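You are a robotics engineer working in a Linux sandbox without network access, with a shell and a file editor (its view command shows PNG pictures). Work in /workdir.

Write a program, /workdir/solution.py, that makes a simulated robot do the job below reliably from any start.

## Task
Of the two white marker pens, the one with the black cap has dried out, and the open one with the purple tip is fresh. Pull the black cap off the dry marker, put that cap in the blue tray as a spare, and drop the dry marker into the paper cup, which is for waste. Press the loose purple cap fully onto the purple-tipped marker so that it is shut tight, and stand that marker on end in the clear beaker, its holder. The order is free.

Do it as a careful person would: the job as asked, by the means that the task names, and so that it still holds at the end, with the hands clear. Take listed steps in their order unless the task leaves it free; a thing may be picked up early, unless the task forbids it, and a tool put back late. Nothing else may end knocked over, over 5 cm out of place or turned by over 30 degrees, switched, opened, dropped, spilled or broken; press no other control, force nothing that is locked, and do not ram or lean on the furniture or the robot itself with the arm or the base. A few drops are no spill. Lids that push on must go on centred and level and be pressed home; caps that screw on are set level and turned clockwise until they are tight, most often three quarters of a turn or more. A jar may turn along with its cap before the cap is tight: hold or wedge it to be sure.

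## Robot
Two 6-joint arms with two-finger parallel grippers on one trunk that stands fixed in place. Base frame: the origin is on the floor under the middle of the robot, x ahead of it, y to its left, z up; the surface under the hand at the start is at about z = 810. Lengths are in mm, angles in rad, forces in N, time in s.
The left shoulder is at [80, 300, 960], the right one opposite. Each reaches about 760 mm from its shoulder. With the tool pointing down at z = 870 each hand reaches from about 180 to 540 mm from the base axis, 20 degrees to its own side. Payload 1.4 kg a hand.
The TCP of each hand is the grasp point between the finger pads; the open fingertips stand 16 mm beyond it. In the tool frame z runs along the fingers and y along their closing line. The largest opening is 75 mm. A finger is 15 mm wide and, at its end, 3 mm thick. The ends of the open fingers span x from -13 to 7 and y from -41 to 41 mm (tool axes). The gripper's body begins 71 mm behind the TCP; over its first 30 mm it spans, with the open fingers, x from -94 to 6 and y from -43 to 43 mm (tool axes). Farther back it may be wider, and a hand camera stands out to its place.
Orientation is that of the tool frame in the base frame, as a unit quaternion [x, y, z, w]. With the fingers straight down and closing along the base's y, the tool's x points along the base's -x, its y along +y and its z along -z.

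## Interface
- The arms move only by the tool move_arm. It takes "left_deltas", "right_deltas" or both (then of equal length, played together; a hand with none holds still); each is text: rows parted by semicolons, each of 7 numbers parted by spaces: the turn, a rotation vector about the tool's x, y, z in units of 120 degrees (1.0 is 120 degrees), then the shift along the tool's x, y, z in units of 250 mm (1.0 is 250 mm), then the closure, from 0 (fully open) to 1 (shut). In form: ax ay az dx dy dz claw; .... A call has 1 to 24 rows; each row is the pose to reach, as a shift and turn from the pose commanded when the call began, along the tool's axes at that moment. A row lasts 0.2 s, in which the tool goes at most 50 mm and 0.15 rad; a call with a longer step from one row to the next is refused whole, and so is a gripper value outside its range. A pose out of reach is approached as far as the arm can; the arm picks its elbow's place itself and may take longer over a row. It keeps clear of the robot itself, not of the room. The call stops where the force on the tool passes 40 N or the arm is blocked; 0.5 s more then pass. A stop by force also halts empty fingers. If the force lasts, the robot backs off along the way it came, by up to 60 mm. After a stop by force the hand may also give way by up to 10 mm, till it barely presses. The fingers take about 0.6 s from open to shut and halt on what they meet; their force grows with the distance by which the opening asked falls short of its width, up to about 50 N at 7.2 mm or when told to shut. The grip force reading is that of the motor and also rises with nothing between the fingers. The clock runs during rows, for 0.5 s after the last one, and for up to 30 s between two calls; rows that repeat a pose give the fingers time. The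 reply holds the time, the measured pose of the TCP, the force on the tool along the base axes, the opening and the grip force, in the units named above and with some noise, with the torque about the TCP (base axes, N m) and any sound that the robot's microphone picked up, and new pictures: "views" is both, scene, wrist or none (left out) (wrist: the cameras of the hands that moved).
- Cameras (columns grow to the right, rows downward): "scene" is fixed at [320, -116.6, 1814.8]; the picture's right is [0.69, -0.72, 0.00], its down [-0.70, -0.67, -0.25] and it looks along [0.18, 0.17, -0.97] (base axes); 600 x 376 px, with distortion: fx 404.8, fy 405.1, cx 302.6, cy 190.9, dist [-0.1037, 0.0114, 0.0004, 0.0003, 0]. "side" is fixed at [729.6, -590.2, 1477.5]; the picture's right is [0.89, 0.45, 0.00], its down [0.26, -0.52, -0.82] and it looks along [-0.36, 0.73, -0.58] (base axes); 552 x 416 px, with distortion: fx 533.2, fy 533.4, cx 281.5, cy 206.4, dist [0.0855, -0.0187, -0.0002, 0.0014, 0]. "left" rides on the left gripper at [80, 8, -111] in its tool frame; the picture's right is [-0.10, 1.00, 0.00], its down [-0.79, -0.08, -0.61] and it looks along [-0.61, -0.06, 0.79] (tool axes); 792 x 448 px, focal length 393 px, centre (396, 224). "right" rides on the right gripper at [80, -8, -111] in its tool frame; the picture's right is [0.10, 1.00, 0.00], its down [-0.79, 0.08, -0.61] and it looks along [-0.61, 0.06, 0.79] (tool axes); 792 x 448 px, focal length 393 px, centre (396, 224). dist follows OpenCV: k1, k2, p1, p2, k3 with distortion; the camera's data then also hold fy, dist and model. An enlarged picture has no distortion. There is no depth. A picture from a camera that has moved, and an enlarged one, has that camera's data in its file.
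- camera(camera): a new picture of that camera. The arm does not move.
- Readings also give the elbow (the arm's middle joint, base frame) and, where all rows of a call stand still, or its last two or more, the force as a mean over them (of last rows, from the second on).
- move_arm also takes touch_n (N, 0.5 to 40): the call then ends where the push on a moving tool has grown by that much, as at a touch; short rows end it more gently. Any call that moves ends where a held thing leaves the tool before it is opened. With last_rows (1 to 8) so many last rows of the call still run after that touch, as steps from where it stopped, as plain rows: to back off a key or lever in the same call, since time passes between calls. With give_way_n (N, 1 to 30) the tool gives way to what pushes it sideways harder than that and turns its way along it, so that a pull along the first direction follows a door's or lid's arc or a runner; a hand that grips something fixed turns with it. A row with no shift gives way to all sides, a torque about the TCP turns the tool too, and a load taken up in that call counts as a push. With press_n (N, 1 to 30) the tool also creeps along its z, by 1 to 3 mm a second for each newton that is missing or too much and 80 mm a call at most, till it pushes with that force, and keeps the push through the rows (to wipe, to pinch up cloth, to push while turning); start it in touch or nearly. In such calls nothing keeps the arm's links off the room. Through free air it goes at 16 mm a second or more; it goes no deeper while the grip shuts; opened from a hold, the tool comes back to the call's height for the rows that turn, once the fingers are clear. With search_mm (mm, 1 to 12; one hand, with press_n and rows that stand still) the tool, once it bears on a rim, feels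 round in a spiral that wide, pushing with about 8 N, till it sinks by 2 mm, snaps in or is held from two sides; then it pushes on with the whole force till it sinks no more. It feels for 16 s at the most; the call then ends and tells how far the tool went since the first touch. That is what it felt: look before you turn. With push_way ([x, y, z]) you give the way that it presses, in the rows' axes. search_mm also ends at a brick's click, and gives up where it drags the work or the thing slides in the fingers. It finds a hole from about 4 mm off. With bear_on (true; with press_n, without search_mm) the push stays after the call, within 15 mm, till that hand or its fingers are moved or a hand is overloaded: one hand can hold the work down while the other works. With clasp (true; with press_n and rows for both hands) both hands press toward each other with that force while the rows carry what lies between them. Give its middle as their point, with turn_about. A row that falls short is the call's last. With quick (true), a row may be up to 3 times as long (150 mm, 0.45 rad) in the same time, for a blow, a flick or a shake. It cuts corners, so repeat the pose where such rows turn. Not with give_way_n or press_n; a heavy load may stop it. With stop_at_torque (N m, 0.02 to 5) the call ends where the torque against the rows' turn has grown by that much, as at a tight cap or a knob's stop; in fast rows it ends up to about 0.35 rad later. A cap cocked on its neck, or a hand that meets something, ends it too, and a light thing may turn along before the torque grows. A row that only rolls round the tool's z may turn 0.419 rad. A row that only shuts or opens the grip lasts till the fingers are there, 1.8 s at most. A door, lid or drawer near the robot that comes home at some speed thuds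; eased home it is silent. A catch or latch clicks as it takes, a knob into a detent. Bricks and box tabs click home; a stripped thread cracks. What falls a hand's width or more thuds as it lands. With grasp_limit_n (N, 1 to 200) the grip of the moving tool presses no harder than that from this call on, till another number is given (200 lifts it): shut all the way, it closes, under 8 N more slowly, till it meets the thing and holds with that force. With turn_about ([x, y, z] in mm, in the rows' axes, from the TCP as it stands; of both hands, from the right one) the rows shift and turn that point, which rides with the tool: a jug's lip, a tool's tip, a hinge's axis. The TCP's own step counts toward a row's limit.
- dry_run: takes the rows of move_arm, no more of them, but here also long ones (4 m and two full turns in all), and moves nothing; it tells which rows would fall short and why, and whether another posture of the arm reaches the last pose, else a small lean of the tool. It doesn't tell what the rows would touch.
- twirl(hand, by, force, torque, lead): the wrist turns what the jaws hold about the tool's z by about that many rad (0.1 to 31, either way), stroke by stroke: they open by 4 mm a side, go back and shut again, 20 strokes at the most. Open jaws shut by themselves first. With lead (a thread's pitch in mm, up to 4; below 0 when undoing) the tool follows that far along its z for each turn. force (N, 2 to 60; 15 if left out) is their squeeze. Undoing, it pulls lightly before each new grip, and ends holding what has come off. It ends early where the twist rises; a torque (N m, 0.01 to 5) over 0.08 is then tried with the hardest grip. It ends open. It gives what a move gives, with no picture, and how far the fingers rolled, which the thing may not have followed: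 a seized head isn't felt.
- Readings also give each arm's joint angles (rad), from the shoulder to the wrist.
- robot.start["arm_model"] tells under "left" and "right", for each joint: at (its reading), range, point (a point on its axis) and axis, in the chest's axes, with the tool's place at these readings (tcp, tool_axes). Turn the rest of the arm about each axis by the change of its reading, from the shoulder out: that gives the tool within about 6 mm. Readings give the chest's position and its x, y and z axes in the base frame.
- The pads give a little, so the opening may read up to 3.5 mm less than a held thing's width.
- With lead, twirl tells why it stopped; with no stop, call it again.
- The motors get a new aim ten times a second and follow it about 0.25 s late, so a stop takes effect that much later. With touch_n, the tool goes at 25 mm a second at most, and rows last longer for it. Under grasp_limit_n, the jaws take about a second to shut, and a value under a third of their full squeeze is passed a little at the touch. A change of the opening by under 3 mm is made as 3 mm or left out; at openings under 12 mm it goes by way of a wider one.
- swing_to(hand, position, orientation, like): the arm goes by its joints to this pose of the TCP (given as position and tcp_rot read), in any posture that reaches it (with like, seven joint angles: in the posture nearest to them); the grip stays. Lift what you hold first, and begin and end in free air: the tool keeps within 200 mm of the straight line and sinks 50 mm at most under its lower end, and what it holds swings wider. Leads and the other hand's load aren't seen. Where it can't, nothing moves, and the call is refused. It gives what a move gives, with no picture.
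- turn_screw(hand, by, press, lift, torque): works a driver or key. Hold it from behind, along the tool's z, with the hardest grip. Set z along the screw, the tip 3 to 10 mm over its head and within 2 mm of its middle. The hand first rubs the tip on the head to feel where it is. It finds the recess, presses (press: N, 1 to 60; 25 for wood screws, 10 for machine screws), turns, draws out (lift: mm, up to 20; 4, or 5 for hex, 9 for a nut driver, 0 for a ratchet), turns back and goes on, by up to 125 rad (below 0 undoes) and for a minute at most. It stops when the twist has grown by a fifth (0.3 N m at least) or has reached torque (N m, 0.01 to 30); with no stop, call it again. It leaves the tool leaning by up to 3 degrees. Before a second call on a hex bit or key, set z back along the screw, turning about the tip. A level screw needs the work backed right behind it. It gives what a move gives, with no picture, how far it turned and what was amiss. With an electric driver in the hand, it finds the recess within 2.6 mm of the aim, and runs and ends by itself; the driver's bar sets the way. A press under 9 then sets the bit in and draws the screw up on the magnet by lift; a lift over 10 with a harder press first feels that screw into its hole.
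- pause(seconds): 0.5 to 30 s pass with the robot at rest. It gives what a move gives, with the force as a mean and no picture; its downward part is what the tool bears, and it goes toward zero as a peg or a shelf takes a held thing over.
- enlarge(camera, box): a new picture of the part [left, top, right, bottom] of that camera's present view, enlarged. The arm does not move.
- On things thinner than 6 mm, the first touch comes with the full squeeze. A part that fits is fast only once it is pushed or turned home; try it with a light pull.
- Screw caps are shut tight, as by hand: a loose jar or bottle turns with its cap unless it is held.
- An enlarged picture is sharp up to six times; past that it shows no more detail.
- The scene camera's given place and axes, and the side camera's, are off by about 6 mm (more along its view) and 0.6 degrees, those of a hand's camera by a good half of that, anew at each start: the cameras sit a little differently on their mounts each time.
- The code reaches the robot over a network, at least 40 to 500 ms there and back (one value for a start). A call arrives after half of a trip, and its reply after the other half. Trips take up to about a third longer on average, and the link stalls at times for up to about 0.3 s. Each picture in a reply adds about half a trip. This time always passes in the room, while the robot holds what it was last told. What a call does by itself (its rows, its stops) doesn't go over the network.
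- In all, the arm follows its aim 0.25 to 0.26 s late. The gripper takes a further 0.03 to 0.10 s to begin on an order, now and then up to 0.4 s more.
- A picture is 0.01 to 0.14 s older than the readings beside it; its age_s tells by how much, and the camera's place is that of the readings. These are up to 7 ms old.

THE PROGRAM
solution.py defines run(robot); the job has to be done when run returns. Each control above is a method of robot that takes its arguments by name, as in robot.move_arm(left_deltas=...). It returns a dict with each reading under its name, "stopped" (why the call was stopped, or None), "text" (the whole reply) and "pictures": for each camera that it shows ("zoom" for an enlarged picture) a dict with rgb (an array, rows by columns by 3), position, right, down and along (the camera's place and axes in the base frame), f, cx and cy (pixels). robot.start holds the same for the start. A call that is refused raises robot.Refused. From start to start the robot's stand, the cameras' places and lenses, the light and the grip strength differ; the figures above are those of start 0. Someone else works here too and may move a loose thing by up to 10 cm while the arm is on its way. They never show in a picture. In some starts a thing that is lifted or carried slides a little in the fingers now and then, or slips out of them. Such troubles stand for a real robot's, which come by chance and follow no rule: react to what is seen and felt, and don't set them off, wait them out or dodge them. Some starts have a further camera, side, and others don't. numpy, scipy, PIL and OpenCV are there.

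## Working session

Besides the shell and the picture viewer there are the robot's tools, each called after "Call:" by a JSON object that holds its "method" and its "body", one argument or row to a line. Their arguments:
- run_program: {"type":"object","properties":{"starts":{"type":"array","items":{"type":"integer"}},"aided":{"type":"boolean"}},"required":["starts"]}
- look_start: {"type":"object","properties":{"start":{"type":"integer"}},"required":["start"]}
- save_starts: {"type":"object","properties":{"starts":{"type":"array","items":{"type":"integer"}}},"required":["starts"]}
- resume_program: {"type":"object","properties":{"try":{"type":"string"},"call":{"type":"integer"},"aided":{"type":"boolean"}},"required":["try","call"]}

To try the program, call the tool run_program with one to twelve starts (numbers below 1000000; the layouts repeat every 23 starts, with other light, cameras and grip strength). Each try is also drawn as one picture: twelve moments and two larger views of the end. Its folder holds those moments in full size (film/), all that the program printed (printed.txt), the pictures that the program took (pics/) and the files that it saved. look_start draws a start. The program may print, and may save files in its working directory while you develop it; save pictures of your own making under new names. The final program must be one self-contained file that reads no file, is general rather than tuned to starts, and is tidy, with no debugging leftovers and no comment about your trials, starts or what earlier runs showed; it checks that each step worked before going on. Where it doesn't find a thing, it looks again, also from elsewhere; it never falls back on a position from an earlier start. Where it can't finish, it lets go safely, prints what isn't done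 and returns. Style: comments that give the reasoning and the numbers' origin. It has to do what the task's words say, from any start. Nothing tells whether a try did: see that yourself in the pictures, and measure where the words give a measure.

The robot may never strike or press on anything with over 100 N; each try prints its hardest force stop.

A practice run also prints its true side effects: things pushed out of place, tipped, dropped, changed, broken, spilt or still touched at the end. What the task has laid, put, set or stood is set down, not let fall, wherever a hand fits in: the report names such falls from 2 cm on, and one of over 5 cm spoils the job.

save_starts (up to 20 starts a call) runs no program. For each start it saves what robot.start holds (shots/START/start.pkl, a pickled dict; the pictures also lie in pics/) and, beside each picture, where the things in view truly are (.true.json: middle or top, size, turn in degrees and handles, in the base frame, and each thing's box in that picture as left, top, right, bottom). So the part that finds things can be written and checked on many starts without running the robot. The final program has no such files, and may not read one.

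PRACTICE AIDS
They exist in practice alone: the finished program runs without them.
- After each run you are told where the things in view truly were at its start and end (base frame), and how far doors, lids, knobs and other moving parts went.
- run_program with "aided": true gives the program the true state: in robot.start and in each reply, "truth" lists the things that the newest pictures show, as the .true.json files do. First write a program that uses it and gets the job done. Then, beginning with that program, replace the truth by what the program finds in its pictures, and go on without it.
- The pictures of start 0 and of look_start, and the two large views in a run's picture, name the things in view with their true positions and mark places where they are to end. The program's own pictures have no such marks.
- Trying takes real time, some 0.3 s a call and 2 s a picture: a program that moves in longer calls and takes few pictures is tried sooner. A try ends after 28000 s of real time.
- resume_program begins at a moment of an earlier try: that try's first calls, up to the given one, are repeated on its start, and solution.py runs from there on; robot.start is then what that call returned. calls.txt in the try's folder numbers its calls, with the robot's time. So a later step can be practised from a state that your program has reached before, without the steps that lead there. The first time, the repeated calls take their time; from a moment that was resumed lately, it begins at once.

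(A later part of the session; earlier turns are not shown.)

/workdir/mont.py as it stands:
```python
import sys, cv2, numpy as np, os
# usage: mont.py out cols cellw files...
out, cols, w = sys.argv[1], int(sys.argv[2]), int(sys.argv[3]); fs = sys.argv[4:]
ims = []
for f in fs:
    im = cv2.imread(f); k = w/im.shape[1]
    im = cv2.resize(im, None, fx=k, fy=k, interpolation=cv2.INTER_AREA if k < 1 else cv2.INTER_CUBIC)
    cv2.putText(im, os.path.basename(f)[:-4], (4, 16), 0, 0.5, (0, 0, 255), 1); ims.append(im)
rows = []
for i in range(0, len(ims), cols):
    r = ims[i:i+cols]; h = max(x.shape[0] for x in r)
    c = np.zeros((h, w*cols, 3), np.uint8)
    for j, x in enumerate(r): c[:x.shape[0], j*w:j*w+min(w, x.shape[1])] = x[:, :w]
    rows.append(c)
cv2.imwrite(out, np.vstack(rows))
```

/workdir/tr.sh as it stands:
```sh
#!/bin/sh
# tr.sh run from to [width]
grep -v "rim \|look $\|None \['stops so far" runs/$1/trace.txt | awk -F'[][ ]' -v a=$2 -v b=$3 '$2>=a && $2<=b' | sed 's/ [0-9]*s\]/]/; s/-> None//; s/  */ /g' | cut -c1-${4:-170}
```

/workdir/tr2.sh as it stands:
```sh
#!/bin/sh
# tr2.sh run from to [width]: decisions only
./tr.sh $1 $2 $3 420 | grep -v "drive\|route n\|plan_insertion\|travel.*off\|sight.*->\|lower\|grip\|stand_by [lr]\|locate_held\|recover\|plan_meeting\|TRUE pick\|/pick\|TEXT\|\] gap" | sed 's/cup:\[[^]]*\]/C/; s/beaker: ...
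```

Call:
{"method": "run_program", "body": {
  "starts": [20,120,121,122,123,124,125,126]
}}

```text
start 20: the program ran to its end; ended at 532 s after 292 calls; force stops 0; side effects: none; picture: runs/037_start20/film.png
truly, at the start (base frame, mm): marker middle [420.0, 161.0, 819.0], turned 0.0 degrees; paper cup middle [570.0, 110.0, 866.0], turned 0.0 degrees; marker middle [450.0, -89.0, 819.0], turned 0.0 degrees; beaker middle [510.0, -170.0, 875.0], turned 0.0 degrees; experiment module middle [540.0, -390.0, 860.0], turned 0.0 degrees; first desk right drawer middle [492.0, -230.0, 691.0], slid to 0.0 (shut 0.0, open 320.0); marker cap middle [420.0, 108.0, 819.0], turned 0.0 degrees; parts tray middle [500.0, 430.0, 845.0], turned 90.0 degrees; marker cap middle [410.0, 70.0, 831.0], turned 0.0 degrees; first desk left drawer middle [492.0, 370.0, 691.0], slid to 0.0 (shut 0.0, open 320.0); first power console direct voltage knob middle [701.0, -280.0, 930.0], turned to 0.0 degrees (shut 0.0, open 240.0); first power console direct current switch middle [705.0, -180.0, 910.0], turned to -7.0 degrees (shut -7.0, open 7.0); first power console voltage knob middle [701.0, 330.0, 925.0], turned to -0.0 degrees (shut 0.0, open 228.0)
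truly, at the end (base frame, mm): marker middle [554.0, 110.0, 872.0], turned -65.0 degrees; paper cup middle [570.0, 110.0, 866.0], turned 0.0 degrees; marker middle [521.0, -166.0, 873.0], turned -41.0 degrees; beaker middle [510.0, -170.0, 875.0], turned 0.0 degrees; parts tray middle [500.0, 430.0, 845.0], turned 90.0 degrees; marker cap middle [504.0, 429.0, 823.0], turned 179.0 degrees; experiment module middle [540.0, -390.0, 860.0], turned 0.0 degrees; fuse holder middle [409.0, -347.0, 680.0], turned -90.0 degrees; first desk left drawer middle [492.0, 370.0, 691.0], slid to 0.0 (shut 0.0, open 320.0)
truly, parts that move: first desk right drawer slides from 0 (shut) to 320 (open) mm: 0 at the start, 0 to 0 on the way, 0 at the end; first desk left drawer slides from 0 (shut) to 320 (open) mm: 0 at the start, 0 to 0 on the way, 0 at the end; first power console direct voltage knob turns from 0 (shut) to 240 (open) degrees: 0 at the start, 0 to 0 on the way, 0 at the end; first power console direct current switch turns from -7 (shut) to 7 (open) degrees: -7 at the start, -7 to -7 on the way, -7 at the end; first power console voltage knob turns from 0 (shut) to 228 (open) degrees: -0 at the start, -0 to -0 on the way, -0 at the end; first voltmeter input switch turns from -7 (shut) to 7 (open) degrees: -7 at the start, -7 to -7 on the way, -7 at the end; first reverse contactor plunger slides from 0 (shut) to 5 (open) mm: -0 at the start, -0 to -0 on the way, -0 at the end; first contactor module reverse button slides from 0 (shut) to 3 (open) mm: -0 at the start, -0 to -0 on the way, -0 at the end
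[292] The purple marker is in the beaker.
[292] The black cap is in the tray.
[292] The black marker is in the cup.

start 120: the program ran to its end; ended at 487 s after 282 calls; force stops 0; side effects: none; picture: runs/037_start120/film.png
truly, at the start (base frame, mm): marker middle [420.0, 161.0, 819.0], turned 0.0 degrees; paper cup middle [570.0, 110.0, 866.0], turned 0.0 degrees; marker middle [450.0, -89.0, 819.0], turned 0.0 degrees; beaker middle [510.0, -170.0, 875.0], turned 0.0 degrees; experiment module middle [540.0, -390.0, 860.0], turned 0.0 degrees; first desk right drawer middle [492.0, -230.0, 691.0], slid to 0.0 (shut 0.0, open 320.0); marker cap middle [420.0, 108.0, 819.0], turned 0.0 degrees; parts tray middle [500.0, 430.0, 845.0], turned 90.0 degrees; marker cap middle [410.0, 70.0, 831.0], turned 0.0 degrees; first desk left drawer middle [492.0, 370.0, 691.0], slid to 0.0 (shut 0.0, open 320.0); first power console direct voltage knob middle [701.0, -280.0, 930.0], turned to 0.0 degrees (shut 0.0, open 240.0); first power console direct current switch middle [705.0, -180.0, 910.0], turned to -7.0 degrees (shut -7.0, open 7.0); first power console voltage knob middle [701.0, 330.0, 925.0], turned to -0.0 degrees (shut 0.0, open 228.0)
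truly, at the end (base frame, mm): marker middle [602.0, 167.0, 867.0], turned -21.0 degrees; paper cup middle [606.0, 166.0, 866.0], turned -2.0 degrees; marker middle [511.0, -172.0, 873.0], turned -9.0 degrees; beaker middle [510.0, -170.0, 875.0], turned 0.0 degrees; parts tray middle [500.0, 430.0, 845.0], turned 90.0 degrees; marker cap middle [500.0, 429.0, 823.0], turned 179.0 degrees; experiment module middle [540.0, -390.0, 860.0], turned 0.0 degrees; fuse holder middle [409.0, -347.0, 680.0], turned -90.0 degrees; first desk left drawer middle [492.0, 370.0, 691.0], slid to 0.0 (shut 0.0, open 320.0)
truly, parts that move: first desk right drawer slides from 0 (shut) to 320 (open) mm: 0 at the start, 0 to 0 on the way, 0 at the end; first desk left drawer slides from 0 (shut) to 320 (open) mm: 0 at the start, 0 to 0 on the way, 0 at the end; first power console direct voltage knob turns from 0 (shut) to 240 (open) degrees: 0 at the start, 0 to 0 on the way, 0 at the end; first power console direct current switch turns from -7 (shut) to 7 (open) degrees: -7 at the start, -7 to -7 on the way, -7 at the end; first power console voltage knob turns from 0 (shut) to 228 (open) degrees: -0 at the start, -0 to -0 on the way, -0 at the end; first reverse contactor plunger slides from 0 (shut) to 5 (open) mm: -0 at the start, -0 to -0 on the way, -0 at the end; first contactor module stop button slides from 0 (shut) to 3 (open) mm: -0 at the start, -0 to -0 on the way, -0 at the end; first power console start button slides from 0 (shut) to 3 (open) mm: -0 at the start, -0 to -0 on the way, -0 at the end
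[282] The purple marker is in the beaker.
[282] The black cap is in the tray.
[282] The black marker is in the cup.

start 121: the program ran to its end; ended at 550 s after 268 calls; force stops 0; side effects: none; picture: runs/037_start121/film.png
truly, at the start (base frame, mm): marker middle [470.0, 161.0, 819.0], turned 0.0 degrees; paper cup middle [620.0, 110.0, 866.0], turned 0.0 degrees; marker middle [500.0, -89.0, 819.0], turned 0.0 degrees; beaker middle [560.0, -170.0, 875.0], turned 0.0 degrees; parts tray middle [550.0, 430.0, 845.0], turned 90.0 degrees; experiment module middle [590.0, -390.0, 860.0], turned 0.0 degrees; marker cap middle [470.0, 108.0, 819.0], turned 0.0 degrees; marker cap middle [460.0, 70.0, 831.0], turned 0.0 degrees; first desk right drawer middle [542.0, -230.0, 691.0], slid to 0.0 (shut 0.0, open 320.0); first desk left drawer middle [542.0, 370.0, 691.0], slid to 0.0 (shut 0.0, open 320.0); first power console direct voltage knob middle [751.0, -280.0, 930.0], turned to 0.0 degrees (shut 0.0, open 240.0); first power console voltage knob middle [751.0, 330.0, 925.0], turned to -0.0 degrees (shut 0.0, open 228.0); first power console direct current switch middle [755.0, -180.0, 910.0], turned to -7.0 degrees (shut -7.0, open 7.0); first power console start button middle [755.0, 522.0, 890.0], slid to -0.0 (shut 0.0, open 3.0)
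truly, at the end (base frame, mm): marker middle [629.0, 124.0, 872.0], turned -34.0 degrees; paper cup middle [620.0, 110.0, 866.0], turned 0.0 degrees; marker middle [568.0, -165.0, 873.0], turned 27.0 degrees; beaker middle [560.0, -170.0, 875.0], turned 0.0 degrees; marker cap middle [543.0, 433.0, 823.0], turned 90.0 degrees; parts tray middle [550.0, 430.0, 845.0], turned 90.0 degrees; fuse holder middle [459.0, -347.0, 680.0], turned -90.0 degrees; experiment module middle [590.0, -390.0, 860.0], turned 0.0 degrees
truly, parts that move: first desk right drawer slides from 0 (shut) to 320 (open) mm: 0 at the start, 0 to 0 on the way, 0 at the end; first desk left drawer slides from 0 (shut) to 320 (open) mm: 0 at the start, 0 to 0 on the way, 0 at the end; first power console direct voltage knob turns from 0 (shut) to 240 (open) degrees: 0 at the start, 0 to 0 on the way, 0 at the end; first power console voltage knob turns from 0 (shut) to 228 (open) degrees: -0 at the start, -0 to -0 on the way, -0 at the end; first power console direct current switch turns from -7 (shut) to 7 (open) degrees: -7 at the start, -7 to -7 on the way, -7 at the end; first power console start button slides from 0 (shut) to 3 (open) mm: -0 at the start, -0 to -0 on the way, -0 at the end; first reverse contactor plunger slides from 0 (shut) to 5 (open) mm: -0 at the start, -0 to -0 on the way, -0 at the end; first contactor module stop button slides from 0 (shut) to 3 (open) mm: -0 at the start, -0 to -0 on the way, -0 at the end
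[268] The purple marker is in the beaker.
[268] The black cap is in the tray.
[268] The black marker is in the cup.

start 122: the program ran to its end; ended at 713 s after 342 calls; force stops 0; side effects: none; picture: runs/037_start122/film.png
truly, at the start (base frame, mm): marker middle [420.0, 111.0, 819.0], turned 0.0 degrees; paper cup middle [570.0, 60.0, 866.0], turned 0.0 degrees; marker middle [450.0, -139.0, 819.0], turned 0.0 degrees; beaker middle [510.0, -220.0, 875.0], turned 0.0 degrees; parts tray middle [500.0, 380.0, 845.0], turned 90.0 degrees; first desk right drawer middle [492.0, -280.0, 691.0], slid to 0.0 (shut 0.0, open 320.0); first desk left drawer middle [492.0, 320.0, 691.0], slid to 0.0 (shut 0.0, open 320.0); experiment module middle [540.0, -440.0, 860.0], turned 0.0 degrees; marker cap middle [420.0, 58.0, 819.0], turned 0.0 degrees; marker cap middle [410.0, 20.0, 831.0], turned 0.0 degrees; first power console direct voltage knob middle [701.0, -330.0, 930.0], turned to 0.0 degrees (shut 0.0, open 240.0); first power console voltage knob middle [701.0, 280.0, 925.0], turned to -0.0 degrees (shut 0.0, open 228.0); first power console direct current switch middle [705.0, -230.0, 910.0], turned to -7.0 degrees (shut -7.0, open 7.0); first power console start button middle [705.0, 472.0, 890.0], slid to -0.0 (shut 0.0, open 3.0)
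truly, at the end (base frame, mm): marker middle [578.0, 76.0, 872.0], turned -36.0 degrees; paper cup middle [569.0, 59.0, 866.0], turned 0.0 degrees; marker middle [510.0, -224.0, 873.0], turned -9.0 degrees; beaker middle [510.0, -220.0, 875.0], turned 0.0 degrees; marker cap middle [481.0, 381.0, 823.0], turned -91.0 degrees; parts tray middle [500.0, 382.0, 845.0], turned 90.0 degrees; experiment module middle [540.0, -440.0, 860.0], turned 0.0 degrees; fuse holder middle [409.0, -397.0, 680.0], turned -90.0 degrees; marker cap middle [510.0, -224.0, 926.0], turned 7.0 degrees
truly, parts that move: first desk right drawer slides from 0 (shut) to 320 (open) mm: 0 at the start, 0 to 0 on the way, 0 at the end; first desk left drawer slides from 0 (shut) to 320 (open) mm: 0 at the start, 0 to 0 on the way, 0 at the end; first power console direct voltage knob turns from 0 (shut) to 240 (open) degrees: 0 at the start, 0 to 0 on the way, 0 at the end; first power console voltage knob turns from 0 (shut) to 228 (open) degrees: -0 at the start, -0 to -0 on the way, -0 at the end; first power console direct current switch turns from -7 (shut) to 7 (open) degrees: -7 at the start, -7 to -7 on the way, -7 at the end; first power console start button slides from 0 (shut) to 3 (open) mm: -0 at the start, -0 to -0 on the way, -0 at the end; first voltmeter input switch turns from -7 (shut) to 7 (open) degrees: -7 at the start, -7 to -7 on the way, -7 at the end; first delay timer delay knob turns from 0 (shut) to 140 (open) degrees: 0 at the start, 0 to 0 on the way, 0 at the end
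[342] The purple marker is in the beaker.
[342] The black cap is in the tray.
[342] The black marker is in the cup.

start 123: the program ran to its end; ended at 557 s after 261 calls; force stops 0; side effects: none; picture: runs/037_start123/film.png
truly, at the start (base frame, mm): marker middle [420.0, 161.0, 819.0], turned 0.0 degrees; paper cup middle [570.0, 110.0, 866.0], turned 0.0 degrees; marker middle [450.0, -89.0, 819.0], turned 0.0 degrees; beaker middle [510.0, -170.0, 875.0], turned 0.0 degrees; experiment module middle [540.0, -390.0, 860.0], turned 0.0 degrees; first desk right drawer middle [492.0, -230.0, 691.0], slid to 0.0 (shut 0.0, open 320.0); marker cap middle [420.0, 108.0, 819.0], turned 0.0 degrees; parts tray middle [500.0, 430.0, 845.0], turned 90.0 degrees; marker cap middle [410.0, 70.0, 831.0], turned 0.0 degrees; first desk left drawer middle [492.0, 370.0, 691.0], slid to 0.0 (shut 0.0, open 320.0); first power console direct voltage knob middle [701.0, -280.0, 930.0], turned to 0.0 degrees (shut 0.0, open 240.0); first power console direct current switch middle [705.0, -180.0, 910.0], turned to -7.0 degrees (shut -7.0, open 7.0); first power console voltage knob middle [701.0, 330.0, 925.0], turned to -0.0 degrees (shut 0.0, open 228.0)
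truly, at the end (base frame, mm): marker middle [591.0, 195.0, 872.0], turned -11.0 degrees; paper cup middle [602.0, 205.0, 866.0], turned 0.0 degrees; marker middle [516.0, -168.0, 873.0], turned -20.0 degrees; beaker middle [510.0, -170.0, 875.0], turned 0.0 degrees; parts tray middle [500.0, 430.0, 845.0], turned 90.0 degrees; marker cap middle [501.0, 431.0, 823.0], turned 91.0 degrees; experiment module middle [540.0, -390.0, 860.0], turned 0.0 degrees; first desk left drawer middle [492.0, 370.0, 691.0], slid to 0.0 (shut 0.0, open 320.0)
truly, parts that move: first desk right drawer slides from 0 (shut) to 320 (open) mm: 0 at the start, 0 to 0 on the way, 0 at the end; first desk left drawer slides from 0 (shut) to 320 (open) mm: 0 at the start, 0 to 0 on the way, 0 at the end; first power console direct voltage knob turns from 0 (shut) to 240 (open) degrees: 0 at the start, 0 to 0 on the way, 0 at the end; first power console direct current switch turns from -7 (shut) to 7 (open) degrees: -7 at the start, -7 to -7 on the way, -7 at the end; first power console voltage knob turns from 0 (shut) to 228 (open) degrees: -0 at the start, -0 to -0 on the way, -0 at the end; first reverse contactor plunger slides from 0 (shut) to 5 (open) mm: -0 at the start, -0 to -0 on the way, -0 at the end; first contactor module stop button slides from 0 (shut) to 3 (open) mm: -0 at the start, -0 to -0 on the way, -0 at the end; first power console start button slides from 0 (shut) to 3 (open) mm: -0 at the start, -0 to -0 on the way, -0 at the end
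[261] The purple marker is in the beaker.
[261] The black cap is in the tray.
[261] The black marker is in the cup.

start 124: the program ran to its end; ended at 602 s after 361 calls; force stops 0; side effects: none; picture: runs/037_start124/film.png
truly, at the start (base frame, mm): marker middle [470.0, 161.0, 819.0], turned 0.0 degrees; paper cup middle [620.0, 110.0, 866.0], turned 0.0 degrees; marker middle [500.0, -89.0, 819.0], turned 0.0 degrees; beaker middle [560.0, -170.0, 875.0], turned 0.0 degrees; parts tray middle [550.0, 430.0, 845.0], turned 90.0 degrees; marker cap middle [470.0, 108.0, 819.0], turned 0.0 degrees; experiment module middle [590.0, -390.0, 860.0], turned 0.0 degrees; marker cap middle [460.0, 70.0, 831.0], turned 0.0 degrees; first desk right drawer middle [542.0, -230.0, 691.0], slid to 0.0 (shut 0.0, open 320.0); first desk left drawer middle [542.0, 370.0, 691.0], slid to 0.0 (shut 0.0, open 320.0); first power console direct voltage knob middle [751.0, -280.0, 930.0], turned to 0.0 degrees (shut 0.0, open 240.0); first power console voltage knob middle [751.0, 330.0, 925.0], turned to -0.0 degrees (shut 0.0, open 228.0); first power console direct current switch middle [755.0, -180.0, 910.0], turned to -7.0 degrees (shut -7.0, open 7.0); first power console start button middle [755.0, 522.0, 890.0], slid to -0.0 (shut 0.0, open 3.0)
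truly, at the end (base frame, mm): marker middle [470.0, 161.0, 819.0], turned 0.0 degrees; paper cup middle [620.0, 110.0, 866.0], turned 0.0 degrees; marker middle [500.0, -89.0, 819.0], turned 0.0 degrees; beaker middle [625.0, -187.0, 875.0], turned 0.0 degrees; parts tray middle [550.0, 430.0, 845.0], turned 90.0 degrees; fuse holder middle [459.0, -347.0, 680.0], turned -90.0 degrees; experiment module middle [590.0, -390.0, 860.0], turned 0.0 degrees
truly, parts that move: first desk right drawer slides from 0 (shut) to 320 (open) mm: 0 at the start, 0 to 0 on the way, 0 at the end; first desk left drawer slides from 0 (shut) to 320 (open) mm: 0 at the start, 0 to 0 on the way, 0 at the end; first power console direct voltage knob turns from 0 (shut) to 240 (open) degrees: 0 at the start, 0 to 0 on the way, 0 at the end; first power console voltage knob turns from 0 (shut) to 228 (open) degrees: -0 at the start, -0 to -0 on the way, -0 at the end; first power console direct current switch turns from -7 (shut) to 7 (open) degrees: -7 at the start, -7 to -7 on the way, -7 at the end; first power console start button slides from 0 (shut) to 3 (open) mm: -0 at the start, -0 to -0 on the way, -0 at the end; first contactor module stop button slides from 0 (shut) to 3 (open) mm: -0 at the start, -0 to -0 on the way, -0 at the end; first resistance box hundreds knob turns from 0 (shut) to 270 (open) degrees: 270 at the start, 270 to 270 on the way, 270 at the end
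[73] Setback: no place for the right arm to wait
[76] Setback: no place for the right arm to wait
[114] Setback: no place for the right arm to wait
[117] Setback: no place for the right arm to wait
[161] Setback: no place for the right arm to wait
[176] Setback: no place for the right arm to wait
[188] Setback: no place for the right arm to wait
[202] Setback: no place for the right arm to wait
[213] Setback: no place for the right arm to wait
[261] Setback: no place for the right arm to wait
[264] Setback: no place for the right arm to wait
[301] Setback: no place for the right arm to wait
[304] Setback: no place for the right arm to wait
[342] Setback: no place for the right arm to wait
[345] Setback: no place for the right arm to wait
[361] NOT DONE: the purple marker is not seen in the beaker.
[361] NOT DONE: the black cap is not seen in the tray.
[361] NOT DONE: the black marker is not seen in the cup.

start 125: the program ran to its end; ended at 465 s after 268 calls; force stops 0; side effects: none; picture: runs/037_start125/film.png
truly, at the start (base frame, mm): marker middle [420.0, 111.0, 819.0], turned 0.0 degrees; paper cup middle [570.0, 60.0, 866.0], turned 0.0 degrees; marker middle [450.0, -139.0, 819.0], turned 0.0 degrees; beaker middle [510.0, -220.0, 875.0], turned 0.0 degrees; parts tray middle [500.0, 380.0, 845.0], turned 90.0 degrees; first desk right drawer middle [492.0, -280.0, 691.0], slid to 0.0 (shut 0.0, open 320.0); first desk left drawer middle [492.0, 320.0, 691.0], slid to 0.0 (shut 0.0, open 320.0); experiment module middle [540.0, -440.0, 860.0], turned 0.0 degrees; marker cap middle [420.0, 58.0, 819.0], turned 0.0 degrees; marker cap middle [410.0, 20.0, 831.0], turned 0.0 degrees; first power console voltage knob middle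 [701.0, 280.0, 925.0], turned to -0.0 degrees (shut 0.0, open 228.0); first power console direct voltage knob middle [701.0, -330.0, 930.0], turned to 0.0 degrees (shut 0.0, open 240.0); first power console direct current switch middle [705.0, -230.0, 910.0], turned to -7.0 degrees (shut -7.0, open 7.0); first power console start button middle [705.0, 472.0, 890.0], slid to -0.0 (shut 0.0, open 3.0)
truly, at the end (base frame, mm): marker middle [578.0, 73.0, 872.0], turned -45.0 degrees; paper cup middle [569.0, 59.0, 866.0], turned 0.0 degrees; marker middle [508.0, -221.0, 873.0], turned -29.0 degrees; beaker middle [510.0, -220.0, 875.0], turned 0.0 degrees; parts tray middle [500.0, 380.0, 845.0], turned 90.0 degrees; marker cap middle [503.0, 380.0, 823.0], turned -180.0 degrees; experiment module middle [540.0, -440.0, 860.0], turned 0.0 degrees; fuse holder middle [409.0, -397.0, 680.0], turned -90.0 degrees; marker cap middle [508.0, -221.0, 926.0], turned -18.0 degrees
truly, parts that move: first desk right drawer slides from 0 (shut) to 320 (open) mm: 0 at the start, 0 to 0 on the way, 0 at the end; first desk left drawer slides from 0 (shut) to 320 (open) mm: 0 at the start, 0 to 0 on the way, 0 at the end; first power console voltage knob turns from 0 (shut) to 228 (open) degrees: -0 at the start, -0 to -0 on the way, -0 at the end; first power console direct voltage knob turns from 0 (shut) to 240 (open) degrees: 0 at the start, 0 to 0 on the way, 0 at the end; first power console direct current switch turns from -7 (shut) to 7 (open) degrees: -7 at the start, -7 to -7 on the way, -7 at the end; first power console start button slides from 0 (shut) to 3 (open) mm: -0 at the start, -0 to -0 on the way, -0 at the end; first reverse contactor plunger slides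 from 0 (shut) to 5 (open) mm: -0 at the start, -0 to -0 on the way, -0 at the end; first power console stop button slides from 0 (shut) to 3 (open) mm: -0 at the start, -0 to -0 on the way, -0 at the end
[268] The purple marker is in the beaker.
[268] The black cap is in the tray.
[268] The black marker is in the cup.

start 126: the program ran to its end; ended at 508 s after 275 calls; force stops 0; side effects: none; picture: runs/037_start126/film.png
truly, at the start (base frame, mm): marker middle [420.0, 161.0, 819.0], turned 0.0 degrees; paper cup middle [570.0, 110.0, 866.0], turned 0.0 degrees; marker middle [450.0, -89.0, 819.0], turned 0.0 degrees; beaker middle [510.0, -170.0, 875.0], turned 0.0 degrees; experiment module middle [540.0, -390.0, 860.0], turned 0.0 degrees; first desk right drawer middle [492.0, -230.0, 691.0], slid to 0.0 (shut 0.0, open 320.0); marker cap middle [420.0, 108.0, 819.0], turned 0.0 degrees; parts tray middle [500.0, 430.0, 845.0], turned 90.0 degrees; marker cap middle [410.0, 70.0, 831.0], turned 0.0 degrees; first desk left drawer middle [492.0, 370.0, 691.0], slid to 0.0 (shut 0.0, open 320.0); first power console direct voltage knob middle [701.0, -280.0, 930.0], turned to 0.0 degrees (shut 0.0, open 240.0); first power console direct current switch middle [705.0, -180.0, 910.0], turned to -7.0 degrees (shut -7.0, open 7.0); first power console voltage knob middle [701.0, 330.0, 925.0], turned to -0.0 degrees (shut 0.0, open 228.0)
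truly, at the end (base frame, mm): marker middle [561.0, 99.0, 872.0], turned -58.0 degrees; paper cup middle [571.0, 111.0, 866.0], turned 0.0 degrees; marker middle [590.0, -134.0, 873.0], turned -20.0 degrees; beaker middle [590.0, -141.0, 875.0], turned 0.0 degrees; parts tray middle [500.0, 430.0, 845.0], turned 90.0 degrees; marker cap middle [505.0, 427.0, 823.0], turned -180.0 degrees; experiment module middle [540.0, -390.0, 860.0], turned 0.0 degrees; fuse holder middle [409.0, -347.0, 680.0], turned -90.0 degrees; first desk left drawer middle [492.0, 370.0, 691.0], slid to 0.0 (shut 0.0, open 320.0)
truly, parts that move: first desk right drawer slides from 0 (shut) to 320 (open) mm: 0 at the start, 0 to 0 on the way, 0 at the end; first desk left drawer slides from 0 (shut) to 320 (open) mm: 0 at the start, 0 to 0 on the way, 0 at the end; first power console direct voltage knob turns from 0 (shut) to 240 (open) degrees: 0 at the start, 0 to 0 on the way, 0 at the end; first power console direct current switch turns from -7 (shut) to 7 (open) degrees: -7 at the start, -7 to -7 on the way, -7 at the end; first power console voltage knob turns from 0 (shut) to 228 (open) degrees: -0 at the start, -0 to -0 on the way, -0 at the end; first reverse contactor plunger slides from 0 (shut) to 5 (open) mm: -0 at the start, -0 to -0 on the way, -0 at the end; first contactor module stop button slides from 0 (shut) to 3 (open) mm: -0 at the start, -0 to -0 on the way, -0 at the end; first power console start button slides from 0 (shut) to 3 (open) mm: -0 at the start, -0 to -0 on the way, -0 at the end
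[275] The purple marker is in the beaker.
[275] The black cap is in the tray.
[275] The black marker is in the cup.
```

```bash
cd /workdir && ./tr2.sh 037_start124 0 125 250 | grep -v solve | head -70; ./tr.sh 037_start124 60 80 250 | head -40
```

```text
[4] calibrate 
[7] edges_within [625 114 922] -> 384 
[11] edges_within [241 -45 940] -> 405 
[11] find_tray position:[ 504 -111 1818 ] right:[0.9 0.43 0. ] down:[ 0.42 -0.89 -0.16] along:[-0.07 0.15 -0.99] f:442 cx:302 cy:190 fy:442 dist:[-0.1 0.01 0. 0. 0. ] model:radial age_s:0.07 rgb:.. -> [556 438 880] [130 92] 
[15] /look C B T black marker+ [475 136 819 ] [-0. -1. 0.] purple marker [ 503 -113 819 ] [-0.01 -1. 0. ] purple cap [464 76 810 ] [-0. -0. 1.] fit#3
[54] find_tray position:[ 503 -113 1820 ] right:[ 0.9 0.43 -0. ] down:[ 0.43 -0.89 -0.16] along:[-0.07 0.14 -0.99] f:442 cx:302 cy:190 fy:442 dist:[-0.1 0.01 0. 0. 0. ] model:radial age_s:0.12 rgb:.. -> [551 428 880] [130 90] 
[58] /look C B T black marker+ [471 129 819 ] [-0. -1. 0.] purple marker [ 500 -120 819 ] [-0. -1. 0.] purple cap [461 70 810 ] [-0. -0. 1.] fit#35
[58] pick purple cap [461 70 810 ] [-0. -0. 1.] grasp(right turn 240 lean 30 s 22 o 42)
[73] /look B T black marker+ [471 129 819 ] [-0. -1. 0.] C purple marker [ 500 -120 819 ] [-0. -1. 0.] fit#38
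[73] pick purple marker [ 500 -120 819 ] [-0. -1. 0.] grasp(left turn 180 lean 38 s -68 o 42)
[73] /stand_by !! no place for the right arm to wait
[73] PRINT Setback: no place for the right arm to wait
[76] /look B T black marker+ [471 129 819 ] [-0. -1. 0.] C purple marker [ 500 -120 819 ] [-0. -1. 0.] fit#39
[76] pick purple marker [ 500 -120 819 ] [-0. -1. 0.] grasp(left turn 180 lean 38 s -68 o 42)
[76] /stand_by !! no place for the right arm to wait
[76] PRINT Setback: no place for the right arm to wait
[79] /look B T black marker+ [471 129 819 ] [-0. -1. 0.] C purple marker [ 500 -120 819 ] [-0. -1. 0.] fit#40
[79] put_aside right
[79] plan_laying right purple cap [10 0. 34] [-0.5 -0. -0.87] [14: [467 10 810 ] .. [ 507 -120 810 ]] 810 -> [6: T[461 14 845] z[ 0.43 -0.25 -0.87] x[-0.75 0.43 -0.5 ] .. T[462 13 844] z[ 0.37 -0.21 -0.91] x[ 0.78 -0.45 0.42]] 
[79] plan_grasps purple cap [483 1.2 819 ] [-0.87 0.5 0. ] left [1: 24 .. 24] -> 
[101] /look T C B black marker+ [471 129 819 ] [-0. -1. 0.] purple marker [ 500 -120 819 ] [-0. -1. 0.] purple cap [464 13 810 ] [ 0. -0. 1.] fit#43
[101] pick purple cap [464 13 810 ] [ 0. -0. 1.] grasp(right turn 165 lean 30 s 22 o 42)
[114] /look T B black marker+ [471 129 819 ] [-0. -1. 0.] C purple marker [ 500 -120 819 ] [-0. -1. 0.] fit#46
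[114] pick purple marker [ 500 -120 819 ] [-0. -1. 0.] grasp(left turn 180 lean 38 s -68 o 42)
[114] /stand_by !! no place for the right arm to wait
[114] PRINT Setback: no place for the right arm to wait
[117] /look T B black marker+ [471 129 819 ] [-0. -1. 0.] C purple marker [ 500 -120 819 ] [-0. -1. 0.] fit#47
[117] pick purple marker [ 500 -120 819 ] [-0. -1. 0.] grasp(left turn 180 lean 38 s -68 o 42)
[117] /stand_by !! no place for the right arm to wait
[117] PRINT Setback: no place for the right arm to wait
[120] /look T B black marker+ [471 129 819 ] [-0. -1. 0.] C purple marker [ 500 -120 819 ] [-0. -1. 0.] fit#48
[120] put_aside right
[120] plan_laying right purple cap [10 0. 34] [-0.5 -0. -0.87] [14: [467 10 810 ] .. [ 507 -120 810 ]] 810 -> [6: T[461 14 845] z[ 0.43 -0.25 -0.87] x[-0.75 0.43 -0.5 ] .. T[462 13 844] z[ 0.37 -0.21 -0.91] x[ 0.78 -0.45 0.42]] 
[120] plan_grasps purple cap [483 1.2 819 ] [-0.87 0.5 0. ] left [1: 24 .. 24] -> 
[61] travel right T[457.4 63.4 895.3] z[ 0.25 0.43 -0.87] x[-0.43 -0.75 -0.5 ] off 1.6
[64] sight right purple cap [461.4 70.4 810. ] [-0. -0. 1.] -> purple cap [462.9 74.4 810. ] [-0. -0. 1.] fit#35
[67] sight right purple cap [462.9 74.4 810. ] [-0. -0. 1.] -> purple cap [461.7 76.2 810. ] [-0. -0. 1.] fit#36
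[69] grip right 0 16.7 [456.89 69.45 845.04]
[73] /look beaker:[238. -51. 940.] tray:[551. 428. 880.] [130. 90.] black marker:black marker+ [471.5 129.9 819. ] [-0. -1. 0.] cup:[622. 109. 922.] purple marker:purple marker [ 500.8 -120.1 819. ] [-0. -1. 0.] fit#38
[73] plan_grasps purple marker [ 500.8 -120.1 819. ] [-0. -1. 0.] [1: left .. left] [3: -68 .. -42] -> [12: grasp(left turn 180 lean 38 s -68 o 42) .. grasp(left turn 180 lean 45 s -55 o 32)] 
[73] pick purple marker [ 500.8 -120.1 819. ] [-0. -1. 0.] grasp(left turn 180 lean 38 s -68 o 42)
[73] stand_by right
[73] /stand_by !! no place for the right arm to wait
[73] /pick !! no place for the right arm to wait
[73] PRINT Setback: no place for the right arm to wait
[73] recover 
[76] /look beaker:[238. -51. 940.] tray:[551. 428. 880.] [130. 90.] black marker:black marker+ [471.5 129.9 819. ] [-0. -1. 0.] cup:[622. 108. 922.] purple marker:purple marker [ 500.8 -120.1 819. ] [-0. -1. 0.] fit#39
[76] plan_grasps purple marker [ 500.8 -120.1 819. ] [-0. -1. 0.] [1: left .. left] [3: -68 .. -42] -> [12: grasp(left turn 180 lean 38 s -68 o 42) .. grasp(left turn 180 lean 45 s -55 o 32)] 
[76] pick purple marker [ 500.8 -120.1 819. ] [-0. -1. 0.] grasp(left turn 180 lean 38 s -68 o 42)
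[76] stand_by right
[76] /stand_by !! no place for the right arm to wait
[76] /pick !! no place for the right arm to wait
[76] PRINT Setback: no place for the right arm to wait
[76] recover 
[79] /look beaker:[238. -51. 940.] tray:[551. 428. 880.] [130. 90.] black marker:black marker+ [471.5 129.9 819. ] [-0. -1. 0.] cup:[622. 109. 922.] purple marker:purple marker [ 500.8 -120.1 819. ] [-0. -1. 0.] fit#40
[79] put_aside right
[79] plan_laying right purple cap [10.7 0. 34.6] [-0.5 -0. -0.87] [14: [467.91 10. 810. ] .. [ 507.91 -120. 810. ]] 810.00 -> [6: T[461. 14. 845.4] z[ 0.43 -0.25 -0.87] x[-0.75 0.43 -0.5 ] .. T[462.1 13.4 844.2] z[ 0.37 -0.21 -0.91] x[ 0.78 -0.45 0.4
[79] plan_grasps purple cap [467.9 10. 810. ] [0. 0. 1.] [1: left .. left] [1: 24 .. 24] -> [60: grasp(left turn 90 lean 30 s 22 o 42) .. grasp(left turn 195 lean 40 s 22 o 32)] 
[79] plan_grasps purple cap [467.9 10. 810. ] [0. 0. 1.] [1: right .. right] [1: 24 .. 24] -> [42: grasp(right turn 165 lean 30 s 22 o 42) .. grasp(right turn 270 lean 20 s 22 o 32)] 
[79] plan_grasps purple cap [467.9 10. 810. ] [0. 0. 1.] [1: left .. left] [1: 24 .. 24] -> [60: grasp(left turn 90 lean 30 s 22 o 42) .. grasp(left turn 195 lean 40 s 22 o 32)] 
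[79] plan_grasps purple cap [467.9 10. 810. ] [0. 0. 1.] [1: right .. right] [1: 24 .. 24] -> [42: grasp(right turn 165 lean 30 s 22 o 42) .. grasp(right turn 270 lean 20 s 22 o 32)] 
[79] plan_grasps purple cap [467.9 10. 810. ] [0. 0. 1.] [1: left .. left] [1: 24 .. 24] -> [60: grasp(left turn 90 lean 30 s 22 o 42) .. grasp(left turn 195 lean 40 s 22 o 32)] 
[79] plan_grasps purple cap [467.9 10. 810. ] [0. 0. 1.] [1: right .. right] [1: 24 .. 24] -> [42: grasp(right turn 165 lean 30 s 22 o 42) .. grasp(right turn 270 lean 20 s 22 o 32)] 
[79] plan_grasps purple cap [466.4 7.4 810. ] [0. 0. 1.] [1: left .. left] [1: 24 .. 24] -> [60: grasp(left turn 90 lean 30 s 22 o 42) .. grasp(left turn 195 lean 40 s 22 o 32)] 
[79] plan_grasps purple cap [466.4 7.4 810. ] [0. 0. 1.] [1: right .. right] [1: 24 .. 24] -> [46: grasp(right turn 165 lean 30 s 22 o 42) .. grasp(right turn 285 lean 20 s 22 o 32)] 
[79] plan_grasps purple cap [467.9 50. 810. ] [0. 0. 1.] [1: left .. left] [1: 24 .. 24] -> [66: grasp(left turn 90 lean 30 s 22 o 42) .. grasp(left turn 225 lean 20 s 22 o 32)] 
[79] plan_grasps purple cap [467.9 50. 810. ] [0. 0. 1.] [1: right .. right] [1: 24 .. 24] -> [42: grasp(right turn 225 lean 30 s 22 o 42) .. grasp(right turn 195 lean 20 s 22 o 32)] 
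[79] plan_grasps purple cap [483.2 1.2 819. ] [-0.87 0.5 0. ] [1: left .. left] [1: 24 .. 24] -> 
[79] plan_grasps purple cap [483.2 1.2 819. ] [-0.87 0.5 0. ] [1: right .. right] [1: 24 .. 24] -> [6: grasp(right turn 180 lean -10 s 22 o 42) .. grasp(right turn 180 lean -30 s 22 o 32)] 
[79] stand_by left
[79] route n 28 from [462. 76. 891.] to [468. 10. 882.] xmin 457 zmax 891
```

View /workdir/runs/037_start124/film.png

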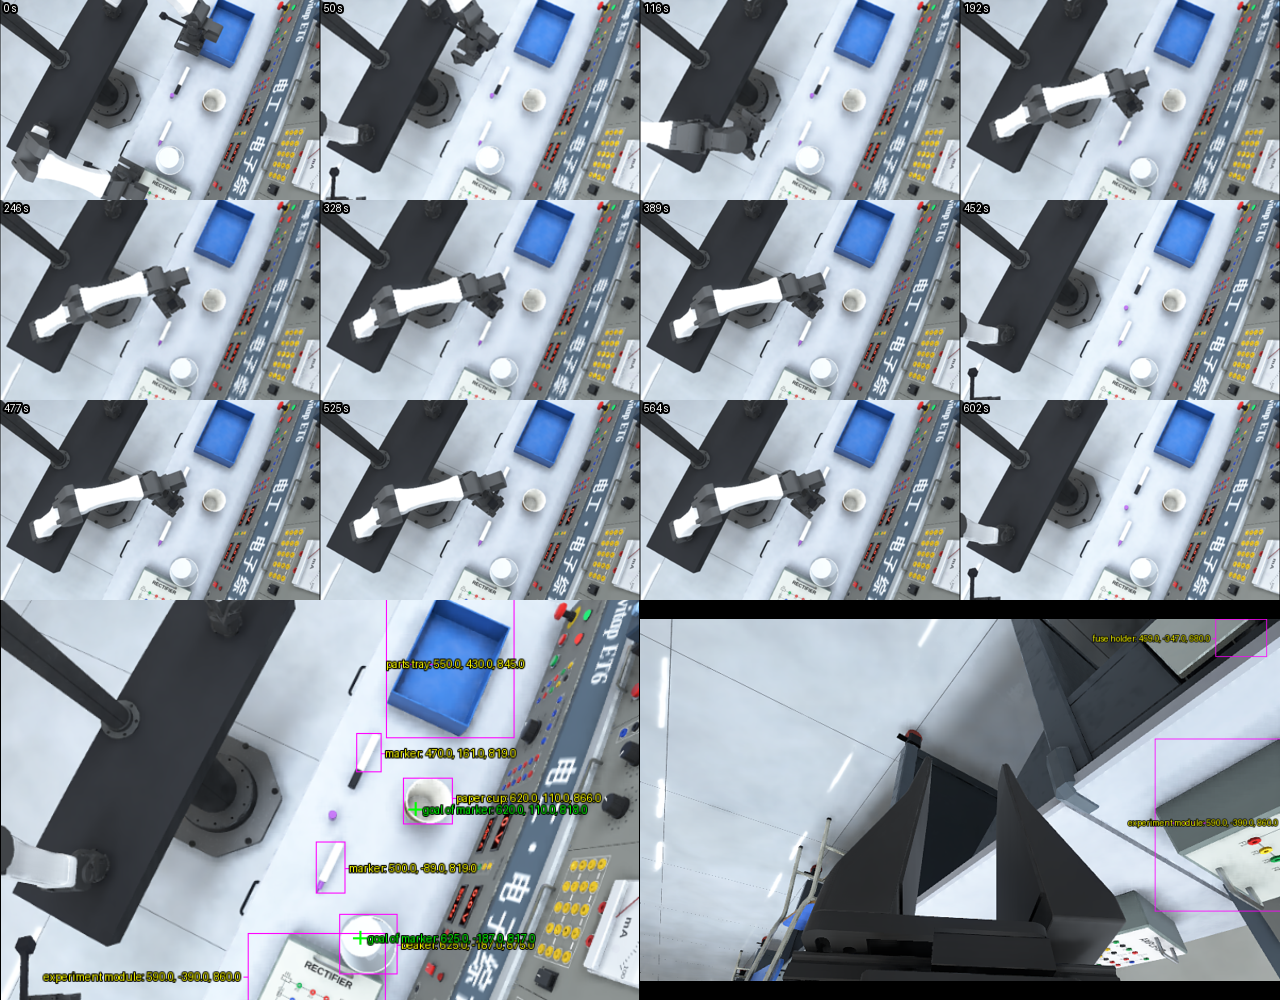

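```bash
cd /workdir && grep rim runs/037_start124/trace.txt | head -24; ls dev; ls runs/037_start124/pics | head -20
```

```text
[6 15s]       rim 44.0 [625. 114. 922.] clarity 0.73 warmth 0.14
[8 17s]       rim 50.0 [ 564. -165.  940.] clarity 0.72 warmth 0.06
[9 18s]       rim 50.0 [624.  99. 940.] clarity 0.62 warmth 0.14
[10 18s]       rim 50.0 [241. -45. 940.] clarity 0.45 warmth -0.03
[18 59s]       rim 44.0 [613.32 104.5  922.  ] clarity 0.68 warmth 0.07
[18 59s]       rim 50.0 [225.86 -58.22 940.  ] clarity 0.02 warmth 0.00
[21 75s]       rim 44.0 [621.38 107.98 922.  ] clarity 0.68 warmth 0.08
[21 75s]       rim 50.0 [230.01 -62.31 940.  ] clarity 0.08 warmth -0.03
[25 91s]       rim 44.0 [619.25 110.2  922.  ] clarity 0.71 warmth 0.05
[27 100s]       rim 44.0 [620.8  108.28 922.  ] clarity 0.65 warmth 0.10
[27 100s]       rim 50.0 [230.26 -58.08 940.  ] clarity -0.01 warmth -0.03
[31 116s]       rim 44.0 [620.71 109.21 922.  ] clarity 0.60 warmth 0.09
[31 116s]       rim 50.0 [252.25 -50.2  940.  ] clarity -0.05 warmth 0.01
[36 147s]       rim 44.0 [619.44 109.02 922.  ] clarity 0.72 warmth 0.08
[36 147s]       rim 50.0 [246.11 -41.59 940.  ] clarity 0.08 warmth 0.00
[38 160s]       rim 44.0 [619.18 104.43 922.  ] clarity 0.72 warmth 0.09
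[38 160s]       rim 50.0 [233.99 -65.25 940.  ] clarity 0.30 warmth 0.01
[42 180s]       rim 44.0 [618.15 108.58 922.  ] clarity 0.70 warmth 0.07
[46 201s]       rim 44.0 [622.18 105.22 922.  ] clarity 0.69 warmth 0.12
[46 201s]       rim 50.0 [224.23 -49.67 940.  ] clarity -0.03 warmth -0.01
[48 210s]       rim 44.0 [620.31 106.3  922.  ] clarity 0.74 warmth 0.08
[51 219s]       rim 44.0 [622. 109. 922.] clarity 0.73 warmth 0.14
[52 220s]       rim 50.0 [ 562. -171.  940.] clarity 0.70 warmth 0.06
[53 220s]       rim 50.0 [621.  95. 940.] clarity 0.64 warmth 0.14
base.py
cam.py
chaos.py
dbg.py
exp1.py
exp10.py
exp11.py
exp12.py
exp13.py
exp14.py
exp15.py
exp2.py
exp3.py
exp4.py
exp5.py
exp6.py
exp7.py
exp8.py
exp9.py
feas.py
mot.py
res12.py
show.py
slide.py
t_cal.py
t_cal2.py
t_cal3.py
t_cal4.py
t_cal5.py
t_crops.py
t_ends.py
t_fit.py
t_fov.py
t_gain.py
t_groove.py
t_held.py
t_held2.py
t_homes.py
t_kin.py
t_q.py
t_stiff.py
t_survey.py
t_van.py
truth.py
000_left.json
000_left.png
000_right.json
000_right.png
000_scene.json
000_scene.png
000_side.json
000_side.png
007_scene.json
007_scene.png
008_zoom.json
008_zoom.png
009_zoom.json
009_zoom.png
010_zoom.json
010_zoom.png
011_zoom.json
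011_zoom.png
012_zoom.json
012_zoom.png
```

```bash
cd /workdir && python mont.py v/m.png 2 600 runs/037_start124/pics/007_scene.png runs/037_start124/pics/008_zoom.png runs/037_start124/pics/009_zoom.png runs/037_start124/pics/011_zoom.png; cat dev/t_survey.py; cat dev/t_homes.py | head -40; grep -h "rim" runs/03*/trace.txt | wc -l
```

```text
import sys, pickle, json, time, glob
sys.path.insert(0, '/tmp')
from sol import *
for s in range(40):
    st = pickle.load(open(f'shots/{s}/start.pkl', 'rb')); p = st['pictures']['scene']; p['rgb'] = p['rgb'] * white_balance(p['rgb'])
    th = json.load(open(f'shots/{s}/pics/000_scene.true.json'))['things']
    T = lambda n: [np.array(t['centre']) for t in th if t['name'] == n]
    mk = sorted(T('marker'), key=lambda c: c[1]); t0 = time.time()
    w = World(); cup = T('paper cup')[0]; w.bounds = np.array([[cup[0] - 160, cup[1] - 330], [cup[0] + 44, cup[1] + 450]])
    c = marker_candidates(p, w); out = []
    def rank(pts, true):
        d = [np.linalg.norm((q - true)[:2]) for q in pts]
        k = int(np.argmin(d)) if d else -1
        return '%d/%d %4.0f' % (k, len(d), d[k] if d else 999), k
    for col, m in zip(('purple', 'black'), mk):
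        t, k = rank([r.point for r in c[col]], m + [0, -31.5, 0]); out.append(t + ' %4.0f' % np.degrees(angle_between(c[col][k].axis, [0, -1, 0])))
    caps = sorted(T('marker cap'), key=lambda c: c[1])
    out.append(rank(spot_candidates(p, 'purple', w), caps[0])[0]); out.append(rank(spot_candidates(p, 'black', w), caps[1])[0])
    print(s, ' | '.join(out))
import sys, json, glob
sys.path.insert(0, '/tmp')
from sol import *
np.set_printoptions(precision=2, suppress=True, linewidth=200)
def load(f):
    pic = {k: np.array(v) if isinstance(v, list) else v for k, v in json.load(open(f)).items()}
    pic['rgb'] = np.ascontiguousarray(cv2.imread(f[:-4] + 'png')[:, :, ::-1]).astype(np.float32)
    return pic
rows = []
for run in sys.argv[1:]:
    s = int(run.split('start')[1]); th = json.load(open(f'shots/{s % 23}/pics/000_scene.true.json'))['things']
    T = lambda n: [np.array(t['centre']) for t in th if t['name'] == n][0]
    g = white_balance(load(f'runs/{run}/pics/000_scene.json')['rgb'])
    row = []; out = []
    for n, h, R in (('paper cup', 922, 44), ('beaker', 940, 50)):
        c = np.r_[T(n)[:2], h]; got = []
        for f in sorted(glob.glob(f'runs/{run}/pics/*zoom.json')):
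            if json.load(open(f))['position'][2] < 1600: continue
            pic = load(f); pic['rgb'] *= g
            u = project(pic, c); H, W = pic['rgb'].shape[:2]
            if abs(u[0] - W / 2) < 70 and abs(u[1] - H / 2) < 70: got.append(pic)
        for pic in (got[0], got[-1]):
            cc = fit_rim(pic, c, R)[0]
            plan = Plan(pic, h, 1.0, cc[:2] - 75, cc[:2] + 75)
            inside = np.linalg.norm(plan.places - cc, axis=-1) < R - 6
            G = ndimage.gaussian_gradient_magnitude(plan.maps['white'], 1.0)
            out.append('%s e%s p%d' % (n[0], [int((G[inside] > t).sum()) for t in (0.015, 0.025, 0.04)], (plan.maps['purple'][inside] > 0.15).sum()))
            row.append(cv2.resize(np.clip(plan.rgb, 0, 255).astype(np.uint8), (170, 170)))
    print(run, ' | '.join(out))
    rows.append(np.hstack(row))
if len(rows) % 2: rows.append(rows[0] * 0)
cv2.imwrite('v/m.png', np.hstack([np.vstack(rows[::2]), np.vstack(rows[1::2])])[:, :, ::-1])
1099
```

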